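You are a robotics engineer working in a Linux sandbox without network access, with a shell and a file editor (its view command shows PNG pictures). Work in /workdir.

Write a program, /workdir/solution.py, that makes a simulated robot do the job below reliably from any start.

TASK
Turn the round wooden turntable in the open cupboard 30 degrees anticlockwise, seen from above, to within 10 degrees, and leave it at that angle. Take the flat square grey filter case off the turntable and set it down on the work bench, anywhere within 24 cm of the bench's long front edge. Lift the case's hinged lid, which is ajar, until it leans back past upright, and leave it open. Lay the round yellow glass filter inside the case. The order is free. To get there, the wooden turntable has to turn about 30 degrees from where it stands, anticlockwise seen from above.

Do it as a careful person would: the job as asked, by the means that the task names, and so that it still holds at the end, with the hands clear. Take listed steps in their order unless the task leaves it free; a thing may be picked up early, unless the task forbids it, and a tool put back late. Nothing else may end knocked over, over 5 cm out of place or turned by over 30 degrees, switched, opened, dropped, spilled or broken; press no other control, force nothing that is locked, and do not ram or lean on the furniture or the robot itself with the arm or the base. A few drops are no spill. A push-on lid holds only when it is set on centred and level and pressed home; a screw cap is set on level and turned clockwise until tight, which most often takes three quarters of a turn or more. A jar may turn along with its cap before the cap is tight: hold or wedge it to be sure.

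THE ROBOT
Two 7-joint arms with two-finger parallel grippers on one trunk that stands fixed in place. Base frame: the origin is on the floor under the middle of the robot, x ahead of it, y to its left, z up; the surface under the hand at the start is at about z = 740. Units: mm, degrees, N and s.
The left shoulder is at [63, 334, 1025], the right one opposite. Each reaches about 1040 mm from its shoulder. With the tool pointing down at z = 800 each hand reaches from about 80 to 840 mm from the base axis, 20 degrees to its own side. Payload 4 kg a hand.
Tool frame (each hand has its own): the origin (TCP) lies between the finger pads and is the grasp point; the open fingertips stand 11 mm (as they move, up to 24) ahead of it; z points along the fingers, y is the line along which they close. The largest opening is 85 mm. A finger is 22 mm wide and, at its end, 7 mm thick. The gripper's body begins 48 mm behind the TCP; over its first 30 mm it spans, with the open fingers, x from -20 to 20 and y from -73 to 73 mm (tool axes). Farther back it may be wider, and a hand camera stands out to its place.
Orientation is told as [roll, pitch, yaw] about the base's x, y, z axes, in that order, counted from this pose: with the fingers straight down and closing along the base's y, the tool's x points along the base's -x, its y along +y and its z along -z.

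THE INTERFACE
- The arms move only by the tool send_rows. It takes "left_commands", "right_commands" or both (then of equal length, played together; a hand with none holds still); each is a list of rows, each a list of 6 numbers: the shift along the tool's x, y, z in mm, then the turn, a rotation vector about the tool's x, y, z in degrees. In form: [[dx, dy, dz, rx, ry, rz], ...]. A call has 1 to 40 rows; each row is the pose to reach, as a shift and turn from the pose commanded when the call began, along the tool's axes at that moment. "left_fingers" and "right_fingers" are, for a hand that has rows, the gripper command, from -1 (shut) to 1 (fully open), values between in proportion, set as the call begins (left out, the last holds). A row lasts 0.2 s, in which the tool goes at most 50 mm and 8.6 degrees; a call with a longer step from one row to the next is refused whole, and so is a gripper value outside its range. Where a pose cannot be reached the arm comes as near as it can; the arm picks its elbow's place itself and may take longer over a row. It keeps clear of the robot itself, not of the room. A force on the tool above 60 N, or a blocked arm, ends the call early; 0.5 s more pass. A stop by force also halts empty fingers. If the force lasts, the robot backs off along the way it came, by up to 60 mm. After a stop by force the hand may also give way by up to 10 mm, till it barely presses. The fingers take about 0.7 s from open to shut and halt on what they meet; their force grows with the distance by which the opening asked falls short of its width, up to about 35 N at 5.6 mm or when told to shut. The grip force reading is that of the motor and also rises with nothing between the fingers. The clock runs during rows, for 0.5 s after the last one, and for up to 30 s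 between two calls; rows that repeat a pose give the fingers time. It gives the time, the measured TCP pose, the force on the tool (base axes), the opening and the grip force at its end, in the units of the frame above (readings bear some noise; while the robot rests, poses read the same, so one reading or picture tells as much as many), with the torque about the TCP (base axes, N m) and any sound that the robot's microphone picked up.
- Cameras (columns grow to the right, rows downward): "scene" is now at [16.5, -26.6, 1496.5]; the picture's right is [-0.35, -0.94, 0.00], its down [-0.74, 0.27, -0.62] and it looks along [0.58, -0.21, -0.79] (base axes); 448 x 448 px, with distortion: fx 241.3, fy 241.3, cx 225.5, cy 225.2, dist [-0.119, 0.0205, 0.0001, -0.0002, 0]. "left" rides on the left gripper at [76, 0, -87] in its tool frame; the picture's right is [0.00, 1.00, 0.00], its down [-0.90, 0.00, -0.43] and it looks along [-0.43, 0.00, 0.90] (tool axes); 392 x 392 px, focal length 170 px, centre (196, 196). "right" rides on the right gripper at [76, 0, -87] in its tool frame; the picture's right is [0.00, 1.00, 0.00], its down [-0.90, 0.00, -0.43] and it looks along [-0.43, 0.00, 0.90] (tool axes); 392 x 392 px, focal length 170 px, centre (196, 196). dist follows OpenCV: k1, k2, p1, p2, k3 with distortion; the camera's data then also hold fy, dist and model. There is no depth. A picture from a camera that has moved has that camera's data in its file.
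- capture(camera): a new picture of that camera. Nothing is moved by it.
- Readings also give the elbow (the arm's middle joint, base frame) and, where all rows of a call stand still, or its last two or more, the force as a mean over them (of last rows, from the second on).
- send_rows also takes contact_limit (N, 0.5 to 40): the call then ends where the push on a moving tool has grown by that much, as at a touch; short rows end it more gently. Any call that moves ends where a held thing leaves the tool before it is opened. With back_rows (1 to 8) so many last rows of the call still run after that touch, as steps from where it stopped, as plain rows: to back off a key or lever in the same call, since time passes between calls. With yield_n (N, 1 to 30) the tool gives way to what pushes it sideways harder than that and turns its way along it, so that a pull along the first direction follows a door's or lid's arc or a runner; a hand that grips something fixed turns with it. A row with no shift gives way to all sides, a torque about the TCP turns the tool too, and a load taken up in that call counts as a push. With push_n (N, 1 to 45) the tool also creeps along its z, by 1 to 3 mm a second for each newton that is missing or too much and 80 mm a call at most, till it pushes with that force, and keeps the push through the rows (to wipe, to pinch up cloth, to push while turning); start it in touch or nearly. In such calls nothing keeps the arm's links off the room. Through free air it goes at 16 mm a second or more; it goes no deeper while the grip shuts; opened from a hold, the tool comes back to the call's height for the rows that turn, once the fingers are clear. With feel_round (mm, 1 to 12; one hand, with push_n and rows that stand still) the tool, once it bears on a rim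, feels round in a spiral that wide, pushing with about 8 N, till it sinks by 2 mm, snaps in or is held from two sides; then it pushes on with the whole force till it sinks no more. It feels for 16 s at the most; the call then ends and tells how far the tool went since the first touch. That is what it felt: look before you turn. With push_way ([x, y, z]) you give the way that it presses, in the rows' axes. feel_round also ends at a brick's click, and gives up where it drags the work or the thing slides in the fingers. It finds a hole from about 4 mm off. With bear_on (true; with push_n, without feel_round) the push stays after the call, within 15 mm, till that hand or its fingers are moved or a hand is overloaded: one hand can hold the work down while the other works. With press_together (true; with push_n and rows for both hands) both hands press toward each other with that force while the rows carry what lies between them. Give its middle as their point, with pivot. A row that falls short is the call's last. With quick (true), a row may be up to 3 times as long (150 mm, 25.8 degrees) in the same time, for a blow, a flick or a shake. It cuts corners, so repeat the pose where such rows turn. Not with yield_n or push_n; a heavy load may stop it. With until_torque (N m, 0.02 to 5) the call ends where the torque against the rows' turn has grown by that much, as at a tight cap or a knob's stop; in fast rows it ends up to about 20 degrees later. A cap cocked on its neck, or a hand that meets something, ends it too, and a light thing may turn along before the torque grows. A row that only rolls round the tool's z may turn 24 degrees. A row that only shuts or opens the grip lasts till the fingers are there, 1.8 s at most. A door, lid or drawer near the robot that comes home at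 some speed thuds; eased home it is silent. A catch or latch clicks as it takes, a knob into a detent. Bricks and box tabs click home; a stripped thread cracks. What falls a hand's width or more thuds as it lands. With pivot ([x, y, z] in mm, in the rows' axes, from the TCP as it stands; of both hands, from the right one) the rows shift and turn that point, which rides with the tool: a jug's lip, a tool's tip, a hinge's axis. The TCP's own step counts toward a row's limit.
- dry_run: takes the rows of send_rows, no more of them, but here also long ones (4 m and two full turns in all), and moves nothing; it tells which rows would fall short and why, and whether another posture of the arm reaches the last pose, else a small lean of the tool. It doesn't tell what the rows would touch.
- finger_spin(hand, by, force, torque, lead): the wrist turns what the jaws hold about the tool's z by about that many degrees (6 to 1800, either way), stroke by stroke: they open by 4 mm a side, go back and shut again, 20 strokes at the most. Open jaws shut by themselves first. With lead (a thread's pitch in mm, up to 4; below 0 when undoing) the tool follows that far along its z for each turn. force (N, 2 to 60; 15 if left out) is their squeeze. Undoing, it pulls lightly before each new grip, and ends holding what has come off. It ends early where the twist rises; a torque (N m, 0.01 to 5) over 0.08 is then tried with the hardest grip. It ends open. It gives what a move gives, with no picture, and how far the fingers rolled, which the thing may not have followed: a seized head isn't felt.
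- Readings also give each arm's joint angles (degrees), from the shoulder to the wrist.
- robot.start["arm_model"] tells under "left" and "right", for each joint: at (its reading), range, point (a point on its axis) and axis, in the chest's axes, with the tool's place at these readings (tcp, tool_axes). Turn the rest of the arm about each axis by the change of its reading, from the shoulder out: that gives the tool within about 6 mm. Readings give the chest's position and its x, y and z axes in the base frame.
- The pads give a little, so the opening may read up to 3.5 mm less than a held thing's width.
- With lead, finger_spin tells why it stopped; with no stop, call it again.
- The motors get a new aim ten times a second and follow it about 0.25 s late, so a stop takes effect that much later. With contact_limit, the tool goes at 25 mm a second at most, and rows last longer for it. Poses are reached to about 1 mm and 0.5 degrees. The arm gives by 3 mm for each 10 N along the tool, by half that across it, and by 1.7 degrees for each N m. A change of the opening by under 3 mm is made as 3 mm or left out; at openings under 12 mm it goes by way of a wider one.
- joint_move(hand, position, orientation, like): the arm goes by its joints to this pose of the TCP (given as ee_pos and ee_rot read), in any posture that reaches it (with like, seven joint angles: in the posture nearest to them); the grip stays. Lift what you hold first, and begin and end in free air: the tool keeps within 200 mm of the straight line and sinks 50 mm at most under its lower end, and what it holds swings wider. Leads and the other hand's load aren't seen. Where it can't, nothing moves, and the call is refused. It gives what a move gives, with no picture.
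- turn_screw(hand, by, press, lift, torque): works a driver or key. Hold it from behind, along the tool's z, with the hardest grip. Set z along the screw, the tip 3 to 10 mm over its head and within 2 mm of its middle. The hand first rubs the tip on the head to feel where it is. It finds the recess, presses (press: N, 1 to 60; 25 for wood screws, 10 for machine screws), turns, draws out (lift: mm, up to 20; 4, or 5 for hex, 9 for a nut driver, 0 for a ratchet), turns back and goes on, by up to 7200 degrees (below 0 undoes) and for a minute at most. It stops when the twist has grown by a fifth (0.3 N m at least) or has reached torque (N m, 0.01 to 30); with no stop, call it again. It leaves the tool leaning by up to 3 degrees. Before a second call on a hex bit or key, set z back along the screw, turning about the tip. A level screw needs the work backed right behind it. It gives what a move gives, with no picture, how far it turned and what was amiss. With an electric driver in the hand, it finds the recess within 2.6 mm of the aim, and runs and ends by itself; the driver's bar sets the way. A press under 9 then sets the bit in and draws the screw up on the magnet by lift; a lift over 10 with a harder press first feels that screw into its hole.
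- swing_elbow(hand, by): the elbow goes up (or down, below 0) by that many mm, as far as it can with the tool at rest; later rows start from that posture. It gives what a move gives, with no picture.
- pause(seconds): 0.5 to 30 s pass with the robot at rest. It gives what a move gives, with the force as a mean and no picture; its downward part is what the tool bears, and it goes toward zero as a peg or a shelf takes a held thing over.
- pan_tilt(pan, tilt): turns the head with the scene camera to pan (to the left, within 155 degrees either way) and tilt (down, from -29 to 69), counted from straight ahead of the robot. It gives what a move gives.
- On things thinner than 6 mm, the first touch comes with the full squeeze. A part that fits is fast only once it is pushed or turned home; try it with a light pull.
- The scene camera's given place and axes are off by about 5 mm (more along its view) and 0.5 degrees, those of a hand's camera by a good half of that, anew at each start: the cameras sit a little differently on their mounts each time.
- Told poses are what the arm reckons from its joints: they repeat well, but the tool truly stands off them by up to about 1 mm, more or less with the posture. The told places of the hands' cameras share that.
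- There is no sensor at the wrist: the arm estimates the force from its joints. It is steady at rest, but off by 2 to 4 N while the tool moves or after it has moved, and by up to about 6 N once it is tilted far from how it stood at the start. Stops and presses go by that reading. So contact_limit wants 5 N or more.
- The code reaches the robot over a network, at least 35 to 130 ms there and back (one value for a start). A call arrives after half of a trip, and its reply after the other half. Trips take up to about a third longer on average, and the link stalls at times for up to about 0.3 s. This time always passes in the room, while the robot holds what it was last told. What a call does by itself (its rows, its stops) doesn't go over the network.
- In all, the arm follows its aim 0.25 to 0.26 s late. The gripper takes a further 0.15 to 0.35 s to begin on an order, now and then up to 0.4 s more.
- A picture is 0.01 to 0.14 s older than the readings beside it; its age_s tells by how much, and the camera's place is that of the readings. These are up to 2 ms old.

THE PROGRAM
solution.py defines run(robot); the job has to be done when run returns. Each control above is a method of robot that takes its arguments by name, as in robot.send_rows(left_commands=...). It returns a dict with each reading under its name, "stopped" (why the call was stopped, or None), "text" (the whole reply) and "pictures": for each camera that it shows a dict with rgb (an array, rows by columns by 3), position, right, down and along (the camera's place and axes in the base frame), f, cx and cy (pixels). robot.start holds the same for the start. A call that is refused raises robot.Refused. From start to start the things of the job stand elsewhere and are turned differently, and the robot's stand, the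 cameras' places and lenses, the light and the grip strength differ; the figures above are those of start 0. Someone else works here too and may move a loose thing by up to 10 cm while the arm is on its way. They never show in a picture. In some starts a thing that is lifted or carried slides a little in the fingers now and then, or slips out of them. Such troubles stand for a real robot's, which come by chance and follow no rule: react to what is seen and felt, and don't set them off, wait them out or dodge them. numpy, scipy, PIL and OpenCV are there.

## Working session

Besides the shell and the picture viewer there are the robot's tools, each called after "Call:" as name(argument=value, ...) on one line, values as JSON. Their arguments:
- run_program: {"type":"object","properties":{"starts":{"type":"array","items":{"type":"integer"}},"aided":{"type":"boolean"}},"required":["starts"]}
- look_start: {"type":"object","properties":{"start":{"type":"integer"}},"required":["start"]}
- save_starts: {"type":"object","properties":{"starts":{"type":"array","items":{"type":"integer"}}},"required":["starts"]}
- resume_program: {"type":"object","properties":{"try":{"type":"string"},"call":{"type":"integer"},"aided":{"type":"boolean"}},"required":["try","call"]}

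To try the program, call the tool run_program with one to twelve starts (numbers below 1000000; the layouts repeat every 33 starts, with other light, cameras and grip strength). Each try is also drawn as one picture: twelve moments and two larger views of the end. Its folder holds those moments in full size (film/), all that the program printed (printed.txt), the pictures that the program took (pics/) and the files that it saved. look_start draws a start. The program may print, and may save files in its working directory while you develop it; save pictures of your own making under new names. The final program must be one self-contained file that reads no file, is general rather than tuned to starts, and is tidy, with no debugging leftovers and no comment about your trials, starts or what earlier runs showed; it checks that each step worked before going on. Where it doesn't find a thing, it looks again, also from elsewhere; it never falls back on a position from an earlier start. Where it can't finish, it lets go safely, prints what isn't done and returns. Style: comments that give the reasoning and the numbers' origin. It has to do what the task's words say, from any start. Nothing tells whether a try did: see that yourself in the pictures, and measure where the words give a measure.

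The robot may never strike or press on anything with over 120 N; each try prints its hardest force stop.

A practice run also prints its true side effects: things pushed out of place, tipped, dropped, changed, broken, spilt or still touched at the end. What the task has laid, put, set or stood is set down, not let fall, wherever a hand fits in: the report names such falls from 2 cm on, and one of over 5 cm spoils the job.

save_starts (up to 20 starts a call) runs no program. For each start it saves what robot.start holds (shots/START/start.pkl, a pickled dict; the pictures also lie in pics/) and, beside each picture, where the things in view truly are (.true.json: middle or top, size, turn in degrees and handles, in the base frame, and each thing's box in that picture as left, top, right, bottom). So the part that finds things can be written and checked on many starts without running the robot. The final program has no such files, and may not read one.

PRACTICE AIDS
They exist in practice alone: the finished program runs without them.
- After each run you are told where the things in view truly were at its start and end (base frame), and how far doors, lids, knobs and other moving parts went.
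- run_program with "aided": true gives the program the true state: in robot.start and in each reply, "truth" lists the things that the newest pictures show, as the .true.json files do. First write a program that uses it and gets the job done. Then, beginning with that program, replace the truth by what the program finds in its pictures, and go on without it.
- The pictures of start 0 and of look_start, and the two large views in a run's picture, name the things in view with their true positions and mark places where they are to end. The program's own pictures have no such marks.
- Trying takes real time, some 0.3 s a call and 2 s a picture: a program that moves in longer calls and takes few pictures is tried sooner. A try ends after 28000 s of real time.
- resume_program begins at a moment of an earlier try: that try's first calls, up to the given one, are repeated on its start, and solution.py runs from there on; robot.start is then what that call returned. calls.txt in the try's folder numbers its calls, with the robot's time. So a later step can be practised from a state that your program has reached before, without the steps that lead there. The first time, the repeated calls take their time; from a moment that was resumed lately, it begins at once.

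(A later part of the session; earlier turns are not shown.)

Call:
run_program(starts=[283,285,286,289,290,291,292,293,294])

```text
start 283: the program ran to its end; ended at 211 s after 92 calls; force stops 0; side effects: none; picture: runs/061_start283/film.png
truly, at the start (base frame, mm): wooden turntable middle [910.0, -140.0, 973.0], turned to -0.0 degrees (shut 0.0, open 360.0); grey filter case middle [834.0, -35.0, 990.0], turned -135.0 degrees; bench front strip top [315.0, 50.0, 740.0], turned -90.0 degrees; grey filter case lid middle [838.0, -38.0, 1020.0], turned to 24.6 degrees (shut 0.0, open 125.0); yellow filter middle [271.0, 144.0, 743.0], turned -76.0 degrees; grey filter case top [835.0, -35.0, 986.0], turned -135.0 degrees; cupboard wing latch middle [540.0, -495.0, 1172.0], turned to 90.0 degrees (shut 0.0, open 90.0); wide-angle lens front cap middle [482.0, 118.0, 841.0], turned -70.0 degrees; wide-angle lens focus ring middle [482.0, 118.0, 804.0], turned to 0.0 degrees (shut 0.0, open 120.0); wide-angle lens middle [482.0, 118.0, 792.0], turned -70.0 degrees; reportage lens front cap middle [572.0, 50.0, 829.0], turned -82.0 degrees; right cupboard door middle [646.0, -405.0, 990.0], turned to 128.0 degrees (shut 0.0, open 128.0)
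truly, at the end (base frame, mm): wooden turntable middle [910.0, -140.0, 973.0], turned to 29.4 degrees (shut 0.0, open 360.0); grey filter case middle [361.0, -256.0, 747.0], turned -180.0 degrees; bench front strip top [315.0, 50.0, 740.0], turned -90.0 degrees; grey filter case lid middle [361.0, -329.0, 798.0], turned to 118.2 degrees (shut 0.0, open 125.0); yellow filter middle [360.0, -258.0, 747.0], turned -76.0 degrees; grey filter case top [361.0, -257.0, 743.0], turned -180.0 degrees; ultra-wide lens front cap middle [480.0, -20.0, 799.0], turned -115.0 degrees; right cupboard door middle [646.0, -405.0, 990.0], turned to 128.0 degrees (shut 0.0, open 128.0); ultra-wide lens focus ring middle [480.0, -20.0, 787.0], turned to 0.0 degrees (shut 0.0, open 120.0); ultra-wide lens middle [480.0, -20.0, 771.0], turned -115.0 degrees; ultra-wide lens aperture ring middle [480.0, -20.0, 760.0], turned to 0.0 degrees (shut 0.0, open 51.0); reportage lens front cap middle [572.0, 50.0, 829.0], turned -82.0 degrees; camera battery middle [506.0, -541.0, 750.0], turned -70.0 degrees; wide-angle lens front cap middle [482.0, 118.0, 841.0], turned -70.0 degrees; reportage lens focus ring middle [572.0, 50.0, 799.0], turned to 0.0 degrees (shut 0.0, open 120.0)
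truly, parts that move: wooden turntable turns from 0 (shut) to 360 (open) degrees: -0 at the start, -0 to 29.4 on the way, 29.4 at the end; grey filter case lid turns from 0 (shut) to 125 (open) degrees: 24.6 at the start, 24.5 to 118.2 on the way, 118.2 at the end; cupboard wing latch turns from 0 (shut) to 90 (open) degrees: 90 at the start, 90 to 90 on the way, 90 at the end; wide-angle lens focus ring turns from 0 (shut) to 120 (open) degrees: 0 at the start, 0 to 0 on the way, 0 at the end; right cupboard door turns from 0 (shut) to 128 (open) degrees: 128 at the start, 128 to 128 on the way, 128 at the end; telephoto lens aperture ring turns from 0 (shut) to 51 (open) degrees: 0 at the start, 0 to 0 on the way, 0 at the end; telephoto lens focus ring turns from 0 (shut) to 120 (open) degrees: 0 at the start, 0 to 0 on the way, 0 at the end; portrait lens focus ring turns from 0 (shut) to 120 (open) degrees: 0 at the start, 0 to 0 on the way, 0 at the end
Done: turntable at 30 degrees, lid at 122 degrees.

start 285: the program ran to its end; ended at 216 s after 98 calls; force stops 0; side effects: none; picture: runs/061_start285/film.png
truly, at the start (base frame, mm): wooden turntable middle [960.0, -190.0, 973.0], turned to -0.0 degrees (shut 0.0, open 360.0); grey filter case middle [884.0, -84.0, 990.0], turned -135.0 degrees; bench front strip top [365.0, 0.0, 740.0], turned -90.0 degrees; grey filter case lid middle [888.0, -88.0, 1020.0], turned to 24.6 degrees (shut 0.0, open 125.0); yellow filter middle [342.0, 70.0, 743.0], turned -71.0 degrees; grey filter case top [885.0, -85.0, 986.0], turned -135.0 degrees; wide-angle lens front cap middle [532.0, 68.0, 841.0], turned -70.0 degrees; wide-angle lens focus ring middle [532.0, 68.0, 804.0],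 turned to 0.0 degrees (shut 0.0, open 120.0)
truly, at the end (base frame, mm): wooden turntable middle [960.0, -189.0, 973.0], turned to 31.1 degrees (shut 0.0, open 360.0); grey filter case middle [404.0, -259.0, 747.0], turned 179.0 degrees; bench front strip top [365.0, 0.0, 740.0], turned -90.0 degrees; grey filter case lid middle [403.0, -332.0, 798.0], turned to 117.7 degrees (shut 0.0, open 125.0); yellow filter middle [403.0, -260.0, 747.0], turned -71.0 degrees; grey filter case top [404.0, -260.0, 743.0], turned 179.0 degrees; ultra-wide lens front cap middle [530.0, -70.0, 799.0], turned -115.0 degrees; ultra-wide lens focus ring middle [530.0, -70.0, 787.0], turned to 0.0 degrees (shut 0.0, open 120.0); ultra-wide lens middle [530.0, -70.0, 771.0], turned -115.0 degrees; ultra-wide lens aperture ring middle [530.0, -70.0, 760.0], turned to 0.0 degrees (shut 0.0, open 51.0); right cupboard door middle [696.0, -455.0, 990.0], turned to 128.0 degrees (shut 0.0, open 128.0); wide-angle lens front cap middle [532.0, 68.0, 841.0], turned -70.0 degrees; reportage lens front cap middle [622.0, 0.0, 829.0], turned -82.0 degrees; wide-angle lens focus ring middle [532.0, 68.0, 804.0], turned to 0.0 degrees (shut 0.0, open 120.0); reportage lens focus ring middle [622.0, 0.0, 799.0], turned to 0.0 degrees (shut 0.0, open 120.0); wide-angle lens middle [532.0, 68.0, 792.0], turned -70.0 degrees
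truly, parts that move: wooden turntable turns from 0 (shut) to 360 (open) degrees: -0 at the start, -0 to 31.1 on the way, 31.1 at the end; grey filter case lid turns from 0 (shut) to 125 (open) degrees: 24.6 at the start, 24.1 to 117.7 on the way, 117.7 at the end; wide-angle lens focus ring turns from 0 (shut) to 120 (open) degrees: 0 at the start, 0 to 0 on the way, 0 at the end; right cupboard door turns from 0 (shut) to 128 (open) degrees: 128 at the start, 128 to 128 on the way, 128 at the end; cupboard wing latch turns from 0 (shut) to 90 (open) degrees: 90 at the start, 90 to 90 on the way, 90 at the end; ultra-wide lens focus ring turns from 0 (shut) to 120 (open) degrees: 0 at the start, 0 to 0 on the way, 0 at the end; telephoto lens aperture ring turns from 0 (shut) to 51 (open) degrees: 0 at the start, 0 to 0 on the way, 0 at the end; macro lens aperture ring turns from 0 (shut) to 60 (open) degrees: 0 at the start, 0 to 0 on the way, 0 at the end
Done: turntable at 30 degrees, lid at 121 degrees.

start 286: the program ran to its end; ended at 355 s after 165 calls; force stops 0; side effects: none; picture: runs/061_start286/film.png
truly, at the start (base frame, mm): wooden turntable middle [910.0, -140.0, 973.0], turned to -0.0 degrees (shut 0.0, open 360.0); grey filter case middle [834.0, -35.0, 990.0], turned -135.0 degrees; bench front strip top [315.0, 50.0, 740.0], turned -90.0 degrees; grey filter case lid middle [838.0, -38.0, 1020.0], turned to 24.6 degrees (shut 0.0, open 125.0); yellow filter middle [374.0, 85.0, 743.0], turned 153.0 degrees; grey filter case top [835.0, -35.0, 986.0], turned -135.0 degrees; wide-angle lens front cap middle [482.0, 118.0, 841.0], turned -70.0 degrees; cupboard wing latch middle [540.0, -495.0, 1172.0], turned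 to 90.0 degrees (shut 0.0, open 90.0); wide-angle lens focus ring middle [482.0, 118.0, 804.0], turned to 0.0 degrees (shut 0.0, open 120.0); wide-angle lens middle [482.0, 118.0, 792.0], turned -70.0 degrees; reportage lens front cap middle [572.0, 50.0, 829.0], turned -82.0 degrees; ultra-wide lens front cap middle [480.0, -20.0, 799.0], turned -115.0 degrees
truly, at the end (base frame, mm): wooden turntable middle [910.0, -140.0, 973.0], turned to 29.0 degrees (shut 0.0, open 360.0); grey filter case middle [357.0, -254.0, 747.0], turned -180.0 degrees; bench front strip top [315.0, 50.0, 740.0], turned -90.0 degrees; grey filter case lid middle [357.0, -327.0, 797.0], turned to 118.4 degrees (shut 0.0, open 125.0); yellow filter middle [358.0, -253.0, 747.0], turned -117.0 degrees; grey filter case top [357.0, -254.0, 743.0], turned -180.0 degrees; ultra-wide lens front cap middle [480.0, -20.0, 799.0], turned -115.0 degrees; right cupboard door middle [646.0, -405.0, 990.0], turned to 128.0 degrees (shut 0.0, open 128.0); ultra-wide lens focus ring middle [480.0, -20.0, 787.0], turned to 0.0 degrees (shut 0.0, open 120.0); ultra-wide lens middle [480.0, -20.0, 771.0], turned -115.0 degrees; ultra-wide lens aperture ring middle [480.0, -20.0, 760.0], turned to 0.0 degrees (shut 0.0, open 51.0); reportage lens front cap middle [572.0, 50.0, 829.0], turned -82.0 degrees; camera battery middle [506.0, -541.0, 750.0], turned -70.0 degrees; wide-angle lens front cap middle [482.0, 118.0, 841.0], turned -70.0 degrees; reportage lens focus ring middle [572.0, 50.0, 799.0], turned to 0.0 degrees (shut 0.0, open 120.0)
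truly, parts that move: wooden turntable turns from 0 (shut) to 360 (open) degrees: -0 at the start, -0 to 29 on the way, 29 at the end; grey filter case lid turns from 0 (shut) to 125 (open) degrees: 24.6 at the start, 24.6 to 118.4 on the way, 118.4 at the end; cupboard wing latch turns from 0 (shut) to 90 (open) degrees: 90 at the start, 90 to 90 on the way, 90 at the end; wide-angle lens focus ring turns from 0 (shut) to 120 (open) degrees: 0 at the start, 0 to 0 on the way, 0 at the end; right cupboard door turns from 0 (shut) to 128 (open) degrees: 128 at the start, 128 to 128 on the way, 128 at the end; telephoto lens aperture ring turns from 0 (shut) to 51 (open) degrees: 0 at the start, 0 to 0 on the way, 0 at the end; telephoto lens focus ring turns from 0 (shut) to 120 (open) degrees: 0 at the start, 0 to 0 on the way, 0 at the end; portrait lens focus ring turns from 0 (shut) to 120 (open) degrees: 0 at the start, 0 to 0 on the way, 0 at the end
setting the case on the bench: stopped in row 32 (right hand): the held thing left the tool; the commanded pose is now the measured one
setting the case on the bench: stopped in row 5 (right hand): the held thing left the tool; the commanded pose is now the measured one
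setting the case on the bench: the case is no longer where it was
Done: turntable at 29 degrees, lid at 122 degrees.

start 289: the program ran to its end; ended at 242 s after 105 calls; force stops 0; side effects: none; picture: runs/061_start289/film.png
truly, at the start (base frame, mm): wooden turntable middle [910.0, -240.0, 973.0], turned to -0.0 degrees (shut 0.0, open 360.0); grey filter case middle [834.0, -135.0, 990.0], turned -135.0 degrees; bench front strip top [315.0, -50.0, 740.0], turned -90.0 degrees; grey filter case lid middle [838.0, -138.0, 1020.0], turned to 24.6 degrees (shut 0.0, open 125.0); yellow filter middle [371.0, 10.0, 743.0], turned 104.0 degrees; grey filter case top [835.0, -135.0, 986.0], turned -135.0 degrees; wide-angle lens front cap middle [482.0, 18.0, 841.0], turned -70.0 degrees; wide-angle lens focus ring middle [482.0, 18.0, 804.0], turned to 0.0 degrees (shut 0.0, open 120.0); wide-angle lens middle [482.0, 18.0, 792.0], turned -70.0 degrees; reportage lens front cap middle [572.0, -50.0, 829.0], turned -82.0 degrees
truly, at the end (base frame, mm): wooden turntable middle [910.0, -240.0, 973.0], turned to 29.5 degrees (shut 0.0, open 360.0); grey filter case middle [352.0, -257.0, 747.0], turned -180.0 degrees; bench front strip top [315.0, -50.0, 740.0], turned -90.0 degrees; grey filter case lid middle [352.0, -330.0, 797.0], turned to 118.4 degrees (shut 0.0, open 125.0); yellow filter middle [353.0, -258.0, 747.0], turned -166.0 degrees; grey filter case top [352.0, -258.0, 743.0], turned -180.0 degrees; ultra-wide lens front cap middle [480.0, -120.0, 799.0], turned -115.0 degrees; ultra-wide lens focus ring middle [480.0, -120.0, 787.0], turned to 0.0 degrees (shut 0.0, open 120.0); ultra-wide lens middle [480.0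, -120.0, 771.0], turned -115.0 degrees; ultra-wide lens aperture ring middle [480.0, -120.0, 760.0], turned to 0.0 degrees (shut 0.0, open 51.0); wide-angle lens front cap middle [482.0, 18.0, 841.0], turned -70.0 degrees; reportage lens front cap middle [572.0, -50.0, 829.0], turned -82.0 degrees; wide-angle lens focus ring middle [482.0, 18.0, 804.0], turned to 0.0 degrees (shut 0.0, open 120.0); wide-angle lens middle [482.0, 18.0, 792.0], turned -70.0 degrees; reportage lens focus ring middle [572.0, -50.0, 799.0], turned to 0.0 degrees (shut 0.0, open 120.0); reportage lens middle [572.0, -50.0, 786.0], turned -82.0 degrees
truly, parts that move: wooden turntable turns from 0 (shut) to 360 (open) degrees: -0 at the start, -0 to 29.5 on the way, 29.5 at the end; grey filter case lid turns from 0 (shut) to 125 (open) degrees: 24.6 at the start, 23.9 to 118.7 on the way, 118.4 at the end; wide-angle lens focus ring turns from 0 (shut) to 120 (open) degrees: 0 at the start, 0 to 0 on the way, 0 at the end; cupboard wing latch turns from 0 (shut) to 90 (open) degrees: 90 at the start, 90 to 90 on the way, 90 at the end; right cupboard door turns from 0 (shut) to 128 (open) degrees: 128 at the start, 128 to 128 on the way, 128 at the end; portrait lens focus ring turns from 0 (shut) to 120 (open) degrees: 0 at the start, 0 to 0 on the way, 0 at the end; ultra-wide lens focus ring turns from 0 (shut) to 120 (open) degrees: 0 at the start, 0 to 0 on the way, 0 at the end; left cupboard door turns from 0 (shut) to 125 (open) degrees: 0 at the start, 0 to 0 on the way, 0 at the end
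Done: turntable at 30 degrees, lid at 119 degrees.

start 290: the program ran to its end; ended at 271 s after 127 calls; force stops 0; side effects: none; picture: runs/061_start290/film.png
truly, at the start (base frame, mm): wooden turntable middle [960.0, -190.0, 973.0], turned to -0.0 degrees (shut 0.0, open 360.0); grey filter case middle [884.0, -85.0, 990.0], turned -135.0 degrees; bench front strip top [365.0, 0.0, 740.0], turned -90.0 degrees; grey filter case lid middle [888.0, -88.0, 1020.0], turned to 24.6 degrees (shut 0.0, open 125.0); yellow filter middle [330.0, 106.0, 743.0], turned 22.0 degrees; grey filter case top [885.0, -85.0, 986.0], turned -135.0 degrees; wide-angle lens front cap middle [532.0, 68.0, 841.0], turned -70.0 degrees; wide-angle lens focus ring middle [532.0, 68.0, 804.0], turned to 0.0 degrees (shut 0.0, open 120.0); wide-angle lens middle [532.0, 68.0, 792.0], turned -70.0 degrees
truly, at the end (base frame, mm): wooden turntable middle [960.0, -190.0, 973.0], turned to 29.1 degrees (shut 0.0, open 360.0); grey filter case middle [413.0, -256.0, 747.0], turned -179.0 degrees; bench front strip top [365.0, 0.0, 740.0], turned -90.0 degrees; grey filter case lid middle [413.0, -330.0, 797.0], turned to 118.5 degrees (shut 0.0, open 125.0); yellow filter middle [412.0, -259.0, 747.0], turned 22.0 degrees; grey filter case top [413.0, -257.0, 743.0], turned -179.0 degrees; ultra-wide lens front cap middle [530.0, -70.0, 799.0], turned -115.0 degrees; ultra-wide lens focus ring middle [530.0, -70.0, 787.0], turned to 0.0 degrees (shut 0.0, open 120.0); ultra-wide lens middle [530.0, -70.0, 771.0], turned -115.0 degrees; ultra-wide lens aperture ring middle [530.0, -70.0, 760.0], turned to 0.0 degrees (shut 0.0, open 51.0); right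 cupboard door middle [696.0, -455.0, 990.0], turned to 128.0 degrees (shut 0.0, open 128.0); wide-angle lens front cap middle [532.0, 68.0, 841.0], turned -70.0 degrees; reportage lens front cap middle [622.0, 0.0, 829.0], turned -82.0 degrees; reportage lens focus ring middle [622.0, 0.0, 799.0], turned to 0.0 degrees (shut 0.0, open 120.0); wide-angle lens focus ring middle [532.0, 68.0, 804.0], turned to 0.0 degrees (shut 0.0, open 120.0); wide-angle lens middle [532.0, 68.0, 792.0], turned -70.0 degrees
truly, parts that move: wooden turntable turns from 0 (shut) to 360 (open) degrees: -0 at the start, -0 to 29.1 on the way, 29.1 at the end; grey filter case lid turns from 0 (shut) to 125 (open) degrees: 24.6 at the start, 24.6 to 118.5 on the way, 118.5 at the end; wide-angle lens focus ring turns from 0 (shut) to 120 (open) degrees: 0 at the start, 0 to 0 on the way, 0 at the end; cupboard wing latch turns from 0 (shut) to 90 (open) degrees: 90 at the start, 90 to 90 on the way, 90 at the end; right cupboard door turns from 0 (shut) to 128 (open) degrees: 128 at the start, 128 to 128 on the way, 128 at the end; telephoto lens aperture ring turns from 0 (shut) to 51 (open) degrees: 0 at the start, 0 to 0 on the way, 0 at the end; portrait lens focus ring turns from 0 (shut) to 120 (open) degrees: 0 at the start, 0 to 0 on the way, 0 at the end; telephoto lens focus ring turns from 0 (shut) to 120 (open) degrees: 0 at the start, 0 to 0 on the way, 0 at the end
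setting the case on the bench: stopped in row 1 (right hand): the held thing left the tool; the commanded pose is now the measured one
setting the case on the bench: stopped in row 3 (right hand): the held thing left the tool; the commanded pose is now the measured one
Done: turntable at 30 degrees, lid at 123 degrees.

start 291: the program ran to its end; ended at 365 s after 146 calls; force stops 0; side effects: none; picture: runs/061_start291/film.png
truly, at the start (base frame, mm): wooden turntable middle [960.0, -140.0, 973.0], turned to -0.0 degrees (shut 0.0, open 360.0); grey filter case middle [884.0, -35.0, 990.0], turned -135.0 degrees; bench front strip top [365.0, 50.0, 740.0], turned -90.0 degrees; grey filter case lid middle [888.0, -38.0, 1020.0], turned to 24.6 degrees (shut 0.0, open 125.0); yellow filter middle [369.0, 167.0, 743.0], turned 83.0 degrees; grey filter case top [885.0, -35.0, 986.0], turned -135.0 degrees; wide-angle lens front cap middle [532.0, 118.0, 841.0], turned -70.0 degrees; cupboard wing latch middle [590.0, -495.0, 1172.0], turned to 90.0 degrees (shut 0.0, open 90.0); wide-angle lens focus ring middle [532.0, 118.0, 804.0], turned to 0.0 degrees (shut 0.0, open 120.0)
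truly, at the end (base frame, mm): wooden turntable middle [960.0, -140.0, 973.0], turned to 30.3 degrees (shut 0.0, open 360.0); grey filter case middle [329.0, -290.0, 747.0], turned -179.0 degrees; bench front strip top [365.0, 50.0, 740.0], turned -90.0 degrees; grey filter case lid middle [330.0, -363.0, 798.0], turned to 118.1 degrees (shut 0.0, open 125.0); yellow filter middle [329.0, -291.0, 747.0], turned -120.0 degrees; grey filter case top [329.0, -291.0, 743.0], turned -179.0 degrees; ultra-wide lens front cap middle [530.0, -20.0, 799.0], turned -115.0 degrees; right cupboard door middle [696.0, -405.0, 990.0], turned to 128.0 degrees (shut 0.0, open 128.0); cupboard wing latch middle [590.0, -495.0, 1172.0], turned to 90.0 degrees (shut 0.0, open 90.0); ultra-wide lens focus ring middle [530.0, -20.0, 787.0], turned to 0.0 degrees (shut 0.0, open 120.0); ultra-wide lens middle [530.0, -20.0, 771.0], turned -115.0 degrees; ultra-wide lens aperture ring middle [530.0, -20.0, 760.0], turned to 0.0 degrees (shut 0.0, open 51.0); rear lens cap middle [530.0, -20.0, 747.0], turned -115.0 degrees; reportage lens front cap middle [622.0, 50.0, 829.0], turned -82.0 degrees; camera battery middle [556.0, -541.0, 750.0], turned -70.0 degrees; wide-angle lens front cap middle [532.0, 118.0, 841.0], turned -70.0 degrees
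truly, parts that move: wooden turntable turns from 0 (shut) to 360 (open) degrees: -0 at the start, -0 to 30.3 on the way, 30.3 at the end; grey filter case lid turns from 0 (shut) to 125 (open) degrees: 24.6 at the start, 23.1 to 118.2 on the way, 118.1 at the end; cupboard wing latch turns from 0 (shut) to 90 (open) degrees: 90 at the start, 90 to 90 on the way, 90 at the end; wide-angle lens focus ring turns from 0 (shut) to 120 (open) degrees: 0 at the start, 0 to 0 on the way, 0 at the end; right cupboard door turns from 0 (shut) to 128 (open) degrees: 128 at the start, 128 to 128 on the way, 128 at the end; telephoto lens aperture ring turns from 0 (shut) to 51 (open) degrees: 0 at the start, 0 to 0 on the way, 0 at the end; telephoto lens focus ring turns from 0 (shut) to 120 (open) degrees: 0 at the start, 0 to 0 on the way, 0 at the end; portrait lens focus ring turns from 0 (shut) to 120 (open) degrees: 0 at the start, 0 to 0 on the way, 0 at the end
opening the lid: the case is no longer where it was
laying the filter in the case: stopped in row 17 (right hand): the held thing left the tool; the commanded pose is now the measured one
Done: turntable at 30 degrees, lid at 120 degrees.

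start 292: the program ran to its end; ended at 471 s after 191 calls; force stops 0; side effects: none; picture: runs/061_start292/film.png
truly, at the start (base frame, mm): wooden turntable middle [910.0, -190.0, 973.0], turned to -0.0 degrees (shut 0.0, open 360.0); grey filter case middle [834.0, -85.0, 990.0], turned -135.0 degrees; bench front strip top [315.0, 0.0, 740.0], turned -90.0 degrees; grey filter case lid middle [838.0, -88.0, 1020.0], turned to 24.6 degrees (shut 0.0, open 125.0); yellow filter middle [351.0, 114.0, 743.0], turned 72.0 degrees; grey filter case top [835.0, -85.0, 986.0], turned -135.0 degrees; wide-angle lens front cap middle [482.0, 68.0, 841.0], turned -70.0 degrees; wide-angle lens focus ring middle [482.0, 68.0, 804.0], turned to 0.0 degrees (shut 0.0, open 120.0); cupboard wing latch middle [540.0, -545.0, 1172.0], turned to 90.0 degrees (shut 0.0, open 90.0); wide-angle lens middle [482.0, 68.0, 792.0], turned -70.0 degrees; ultra-wide lens front cap middle [480.0, -70.0, 799.0], turned -115.0 degrees; reportage lens front cap middle [572.0, 0.0, 829.0], turned -82.0 degrees
truly, at the end (base frame, mm): wooden turntable middle [910.0, -190.0, 973.0], turned to 29.3 degrees (shut 0.0, open 360.0); grey filter case middle [360.0, -257.0, 747.0], turned -180.0 degrees; bench front strip top [315.0, 0.0, 740.0], turned -90.0 degrees; grey filter case lid middle [360.0, -330.0, 798.0], turned to 118.0 degrees (shut 0.0, open 125.0); yellow filter middle [359.0, -258.0, 747.0], turned 71.0 degrees; grey filter case top [360.0, -258.0, 743.0], turned -180.0 degrees; ultra-wide lens front cap middle [480.0, -69.0, 799.0], turned -116.0 degrees; ultra-wide lens focus ring middle [480.0, -69.0, 787.0], turned to 0.3 degrees (shut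 0.0, open 120.0); ultra-wide lens middle [480.0, -69.0, 771.0], turned -116.0 degrees; ultra-wide lens aperture ring middle [480.0, -69.0, 760.0], turned to 0.0 degrees (shut 0.0, open 51.0); right cupboard door middle [646.0, -455.0, 990.0], turned to 128.0 degrees (shut 0.0, open 128.0); wide-angle lens front cap middle [482.0, 68.0, 841.0], turned -70.0 degrees; reportage lens front cap middle [572.0, 0.0, 829.0], turned -82.0 degrees; wide-angle lens focus ring middle [482.0, 68.0, 804.0], turned to 0.0 degrees (shut 0.0, open 120.0); reportage lens focus ring middle [572.0, 0.0, 799.0], turned to 0.0 degrees (shut 0.0, open 120.0); wide-angle lens middle [482.0, 68.0, 792.0], turned -70.0 degrees
truly, parts that move: wooden turntable turns from 0 (shut) to 360 (open) degrees: -0 at the start, -0 to 29.3 on the way, 29.3 at the end; grey filter case lid turns from 0 (shut) to 125 (open) degrees: 24.6 at the start, 3.1 to 118.1 on the way, 118 at the end; wide-angle lens focus ring turns from 0 (shut) to 120 (open) degrees: 0 at the start, 0 to 0 on the way, 0 at the end; cupboard wing latch turns from 0 (shut) to 90 (open) degrees: 90 at the start, 90 to 90 on the way, 90 at the end; right cupboard door turns from 0 (shut) to 128 (open) degrees: 128 at the start, 128 to 128 on the way, 128 at the end; telephoto lens aperture ring turns from 0 (shut) to 51 (open) degrees: 0 at the start, 0 to 0 on the way, 0 at the end; portrait lens focus ring turns from 0 (shut) to 120 (open) degrees: 0 at the start, 0 to 0 on the way, 0 at the end; telephoto lens focus ring turns from 0 (shut) to 120 (open) degrees: 0 at the start, 0 to 0 on the way, 0 at the end
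setting the case on the bench: stopped in row 11 (right hand): the held thing left the tool; the commanded pose is now the measured one
setting the case on the bench: the case is no longer where it was
laying the filter in the case: stopped in row 15 (right hand): the held thing left the tool; the commanded pose is now the measured one
Done: turntable at 30 degrees, lid at 121 degrees.

start 293: the program ran to its end; ended at 283 s after 121 calls; force stops 0; side effects: none; picture: runs/061_start293/film.png
truly, at the start (base frame, mm): wooden turntable middle [910.0, -240.0, 973.0], turned to -0.0 degrees (shut 0.0, open 360.0); grey filter case middle [834.0, -135.0, 990.0], turned -135.0 degrees; bench front strip top [315.0, -50.0, 740.0], turned -90.0 degrees; grey filter case lid middle [838.0, -138.0, 1020.0], turned to 24.6 degrees (shut 0.0, open 125.0); yellow filter middle [356.0, 53.0, 743.0], turned 10.0 degrees; grey filter case top [835.0, -135.0, 986.0], turned -135.0 degrees; wide-angle lens front cap middle [482.0, 18.0, 841.0], turned -70.0 degrees; wide-angle lens focus ring middle [482.0, 18.0, 804.0], turned to 0.0 degrees (shut 0.0, open 120.0); wide-angle lens middle [482.0, 18.0, 792.0], turned -70.0 degrees; reportage lens front cap middle [572.0, -50.0, 829.0], turned -82.0 degrees
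truly, at the end (base frame, mm): wooden turntable middle [910.0, -239.0, 973.0], turned to 31.0 degrees (shut 0.0, open 360.0); grey filter case middle [340.0, -294.0, 747.0], turned -15.0 degrees; bench front strip top [315.0, -50.0, 740.0], turned -90.0 degrees; grey filter case lid middle [359.0, -223.0, 797.0], turned to 118.9 degrees (shut 0.0, open 125.0); yellow filter middle [340.0, -293.0, 747.0], turned 96.0 degrees; grey filter case top [340.0, -293.0, 743.0], turned -15.0 degrees; ultra-wide lens front cap middle [480.0, -120.0, 799.0], turned -115.0 degrees; ultra-wide lens focus ring middle [480.0, -120.0, 787.0], turned to 0.0 degrees (shut 0.0, open 120.0); ultra-wide lens middle [480.0, -120.0, 771.0], turned -115.0 degrees; ultra-wide lens aperture ring middle [480.0, -120.0, 760.0], turned to 0.0 degrees (shut 0.0, open 51.0); wide-angle lens front cap middle [482.0, 18.0, 841.0], turned -70.0 degrees; reportage lens front cap middle [572.0, -50.0, 829.0], turned -82.0 degrees; wide-angle lens focus ring middle [482.0, 18.0, 804.0], turned to 0.0 degrees (shut 0.0, open 120.0); wide-angle lens middle [482.0, 18.0, 792.0], turned -70.0 degrees; reportage lens focus ring middle [572.0, -50.0, 799.0], turned to 0.0 degrees (shut 0.0, open 120.0); reportage lens middle [572.0, -50.0, 786.0], turned -82.0 degrees
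truly, parts that move: wooden turntable turns from 0 (shut) to 360 (open) degrees: -0 at the start, -0 to 31 on the way, 31 at the end; grey filter case lid turns from 0 (shut) to 125 (open) degrees: 24.6 at the start, 22.7 to 118.9 on the way, 118.9 at the end; wide-angle lens focus ring turns from 0 (shut) to 120 (open) degrees: 0 at the start, 0 to 0 on the way, 0 at the end; right cupboard door turns from 0 (shut) to 128 (open) degrees: 128 at the start, 128 to 128 on the way, 128 at the end; cupboard wing latch turns from 0 (shut) to 90 (open) degrees: 90 at the start, 90 to 90 on the way, 90 at the end; ultra-wide lens focus ring turns from 0 (shut) to 120 (open) degrees: 0 at the start, 0 to 0 on the way, 0 at the end; left cupboard door turns from 0 (shut) to 125 (open) degrees: 0 at the start, 0 to 0 on the way, 0 at the end; macro lens aperture ring turns from 0 (shut) to 60 (open) degrees: 0 at the start, 0 to 0 on the way, 0 at the end
Done: turntable at 30 degrees, lid at 120 degrees.

start 294: the program ran to its end; ended at 988 s after 342 calls; force stops 0; side effects: none; picture: runs/061_start294/film.png
truly, at the start (base frame, mm): wooden turntable middle [910.0, -190.0, 973.0], turned to -0.0 degrees (shut 0.0, open 360.0); grey filter case middle [834.0, -85.0, 990.0], turned -135.0 degrees; bench front strip top [315.0, 0.0, 740.0], turned -90.0 degrees; grey filter case lid middle [838.0, -88.0, 1020.0], turned to 24.6 degrees (shut 0.0, open 125.0); yellow filter middle [268.0, 68.0, 743.0], turned -86.0 degrees; grey filter case top [835.0, -85.0, 986.0], turned -135.0 degrees; wide-angle lens front cap middle [482.0, 68.0, 841.0], turned -70.0 degrees; cupboard wing latch middle [540.0, -545.0, 1172.0], turned to 90.0 degrees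 (shut 0.0, open 90.0); wide-angle lens focus ring middle [482.0, 68.0, 804.0], turned to 0.0 degrees (shut 0.0, open 120.0); wide-angle lens middle [482.0, 68.0, 792.0], turned -70.0 degrees; ultra-wide lens front cap middle [480.0, -70.0, 799.0], turned -115.0 degrees
truly, at the end (base frame, mm): wooden turntable middle [910.0, -190.0, 973.0], turned to 29.4 degrees (shut 0.0, open 360.0); grey filter case middle [241.0, -296.0, 747.0], turned -175.0 degrees; bench front strip top [315.0, 0.0, 740.0], turned -90.0 degrees; grey filter case lid middle [241.0, -296.0, 756.0], turned to -0.0 degrees (shut 0.0, open 125.0); yellow filter middle [268.0, 68.0, 743.0], turned -86.0 degrees; grey filter case top [241.0, -297.0, 743.0], turned -175.0 degrees; ultra-wide lens front cap middle [480.0, -70.0, 799.0], turned -115.0 degrees; ultra-wide lens focus ring middle [480.0, -70.0, 787.0], turned to 0.0 degrees (shut 0.0, open 120.0); ultra-wide lens middle [480.0, -70.0, 771.0], turned -115.0 degrees; ultra-wide lens aperture ring middle [480.0, -70.0, 760.0], turned to 0.0 degrees (shut 0.0, open 51.0); right cupboard door middle [646.0, -455.0, 990.0], turned to 128.0 degrees (shut 0.0, open 128.0); wide-angle lens front cap middle [482.0, 68.0, 841.0], turned -70.0 degrees; reportage lens front cap middle [572.0, 0.0, 829.0], turned -82.0 degrees; wide-angle lens focus ring middle [482.0, 68.0, 804.0], turned to 0.0 degrees (shut 0.0, open 120.0); reportage lens focus ring middle [572.0, 0.0, 799.0], turned to 0.0 degrees (shut 0.0, open 120.0); wide-angle lens middle [482.0, 68.0, 792.0], turned -70.0 degrees
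truly, parts that move: wooden turntable turns from 0 (shut) to 360 (open) degrees: -0 at the start, -0 to 29.4 on the way, 29.4 at the end; grey filter case lid turns from 0 (shut) to 125 (open) degrees: 24.6 at the start, -0 to 24.6 on the way, -0 at the end; cupboard wing latch turns from 0 (shut) to 90 (open) degrees: 90 at the start, 90 to 90 on the way, 90 at the end; wide-angle lens focus ring turns from 0 (shut) to 120 (open) degrees: 0 at the start, 0 to 0 on the way, 0 at the end; right cupboard door turns from 0 (shut) to 128 (open) degrees: 128 at the start, 128 to 128 on the way, 128 at the end; telephoto lens aperture ring turns from 0 (shut) to 51 (open) degrees: 0 at the start, 0 to 0 on the way, 0 at the end; telephoto lens focus ring turns from 0 (shut) to 120 (open) degrees: 0 at the start, 0 to 0 on the way, 0 at the end; portrait lens focus ring turns from 0 (shut) to 120 (open) degrees: 0 at the start, 0 to 0 on the way, 0 at the end
setting the case on the bench: stopped in row 10 (right hand): the held thing left the tool; the commanded pose is now the measured one
setting the case on the bench: stopped in row 32 (right hand): the held thing left the tool; the commanded pose is now the measured one
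setting the case on the bench: the case's lid is down
setting the case on the bench: stopped in row 10 (right hand): the force on the tool changed by as much as was asked; the commanded pose now lies on the row's line, as far along as the tool got
setting the case on the bench: stopped in row 8 (right hand): the force on the tool changed by as much as was asked; the commanded pose now lies on the row's line, as far along as the tool got
setting the case on the bench: stopped in row 8 (right hand): the force on the tool changed by as much as was asked; the commanded pose now lies on the row's line, as far along as the tool got
setting the case on the bench: stopped in row 10 (right hand): the force on the tool changed by as much as was asked; the commanded pose now lies on the row's line, as far along as the tool got
setting the case on the bench: stopped in row 10 (right hand): the force on the tool changed by as much as was asked; the commanded pose now lies on the row's line, as far along as the tool got
setting the case on the bench: stopped in row 9 (right hand): the force on the tool changed by as much as was asked; the commanded pose now lies on the row's line, as far along as the tool got
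setting the case on the bench: stopped in row 9 (right hand): the force on the tool changed by as much as was asked; the commanded pose now lies on the row's line, as far along as the tool got
Not done: setting the case on the bench, opening the lid, laying the filter in the case
```

View /workdir/runs/061_start294/film.png

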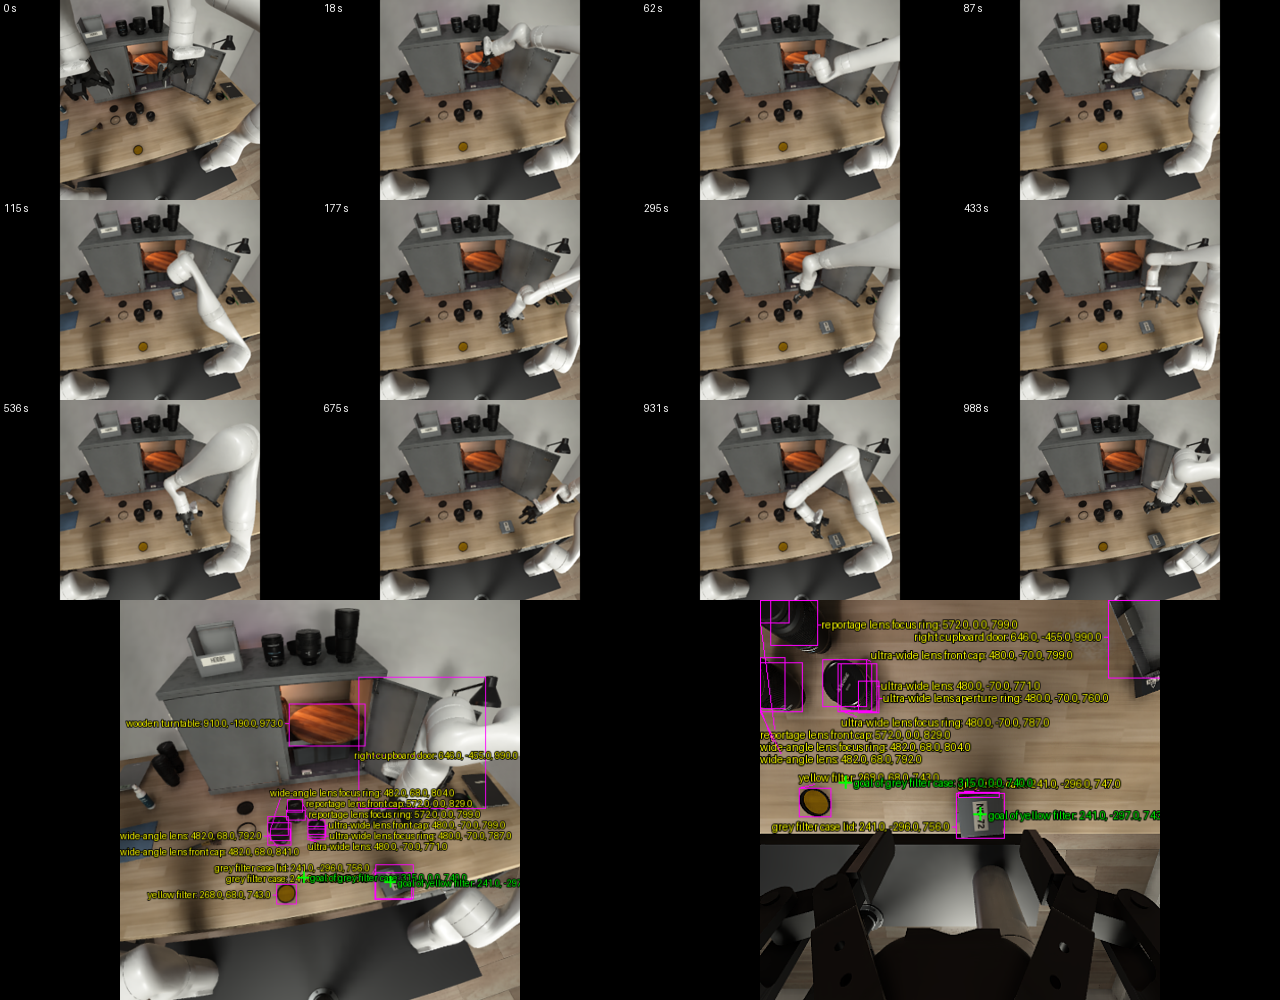

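```bash
cd /workdir && ls dev/src dev && wc -l dev/src/* && ls runs/061_start294/pics | grep png | tr '\n' ' '
```

```text
dev:
F.sh
build.sh
cam.py
common.py
e1.py
e2.py
e3.py
e4.py
e5.py
ed.py
final_candidate_1.py
final_candidate_2.py
final_candidate_3.py
final_candidate_4.py
k1.py
k10.py
k11.py
k2.py
k3.py
k4.py
k5.py
k6.py
k7.py
k8.py
k9.py
kin.py
landings.py
last.sh
lg.sh
lib0.py
lint.py
mimic.py
mkresume.py
mont.py
mounts.pkl
scan.py
src
src_018
src_020
src_024
src_028
src_032
src_038
src_046
src_057
src_059
sum.sh
t1.py
t10.py
t11.py
t12.py
t13.py
t14.py
t2.py
t3.py
t4.py
t5.py
t6.py
t7.py
t8.py
t9.py
t_ba.py
t_ba2.py
t_cover.py
t_fmap.py
t_goal.py
t_land.py
t_plan.py
t_plan2.py
t_plan3.py
t_plan4.py
t_plan5.py
t_route.py
u1.py
u10.py
u11.py
u12.py
u13.py
u14.py
u15.py
u16.py
u17.py
u18.py
u19.py
u2.py
u20.py
u21.py
u22.py
u23.py
u3.py
u4.py
u5.py
u6.py
u7.py
u8.py
u9.py
v1.py
v2.py
v3.py
v4.py
v5.py
v6.py
v7.py

dev/src:
10_geometry.py
20_vision.py
30_things.py
35_bench.py
40_room.py
50_arm.py
60_ways.py
70_job.py
x_collect.py
x_dbg.py
x_drop.py
x_edge.py
x_fdrop.py
x_log.py
x_measure.py
x_shut.py
x_watch.py
   211 dev/src/10_geometry.py
    84 dev/src/20_vision.py
   179 dev/src/30_things.py
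    42 dev/src/35_bench.py
    90 dev/src/40_room.py
   273 dev/src/50_arm.py
   215 dev/src/60_ways.py
   656 dev/src/70_job.py
    74 dev/src/x_collect.py
    56 dev/src/x_dbg.py
    24 dev/src/x_drop.py
    19 dev/src/x_edge.py
    13 dev/src/x_fdrop.py
     6 dev/src/x_log.py
    23 dev/src/x_measure.py
    10 dev/src/x_shut.py
    13 dev/src/x_watch.py
  1988 total
000_left.png 000_right.png 000_scene.png 004_right.png 007_scene.png 014_right.png 031_right.png 036_right.png 039_right.png 041_right.png 054_right.png 060_right.png 074_right.png 080_right.png 087_right.png 099_right.png 106_right.png 110_right.png 113_right.png 118_right.png 125_right.png 131_right.png 142_right.png 155_right.png 159_right.png 177_right.png 180_right.png 184_right.png 189_right.png 196_right.png 207_right.png 220_right.png 225_right.png 229_right.png 233_right.png 240_right.png 247_right.png 251_right.png 257_right.png 264_right.png 268_right.png 276_right.png 284_right.png 306_right.png 308_right.png 313_right.png 320_right.png 322_right.png 329_right.png 338_right.png 340_right.png 343_right.png 351_right.png 365_right.png 373_right.png 375_right.png 378_right.png 388_right.png 
```

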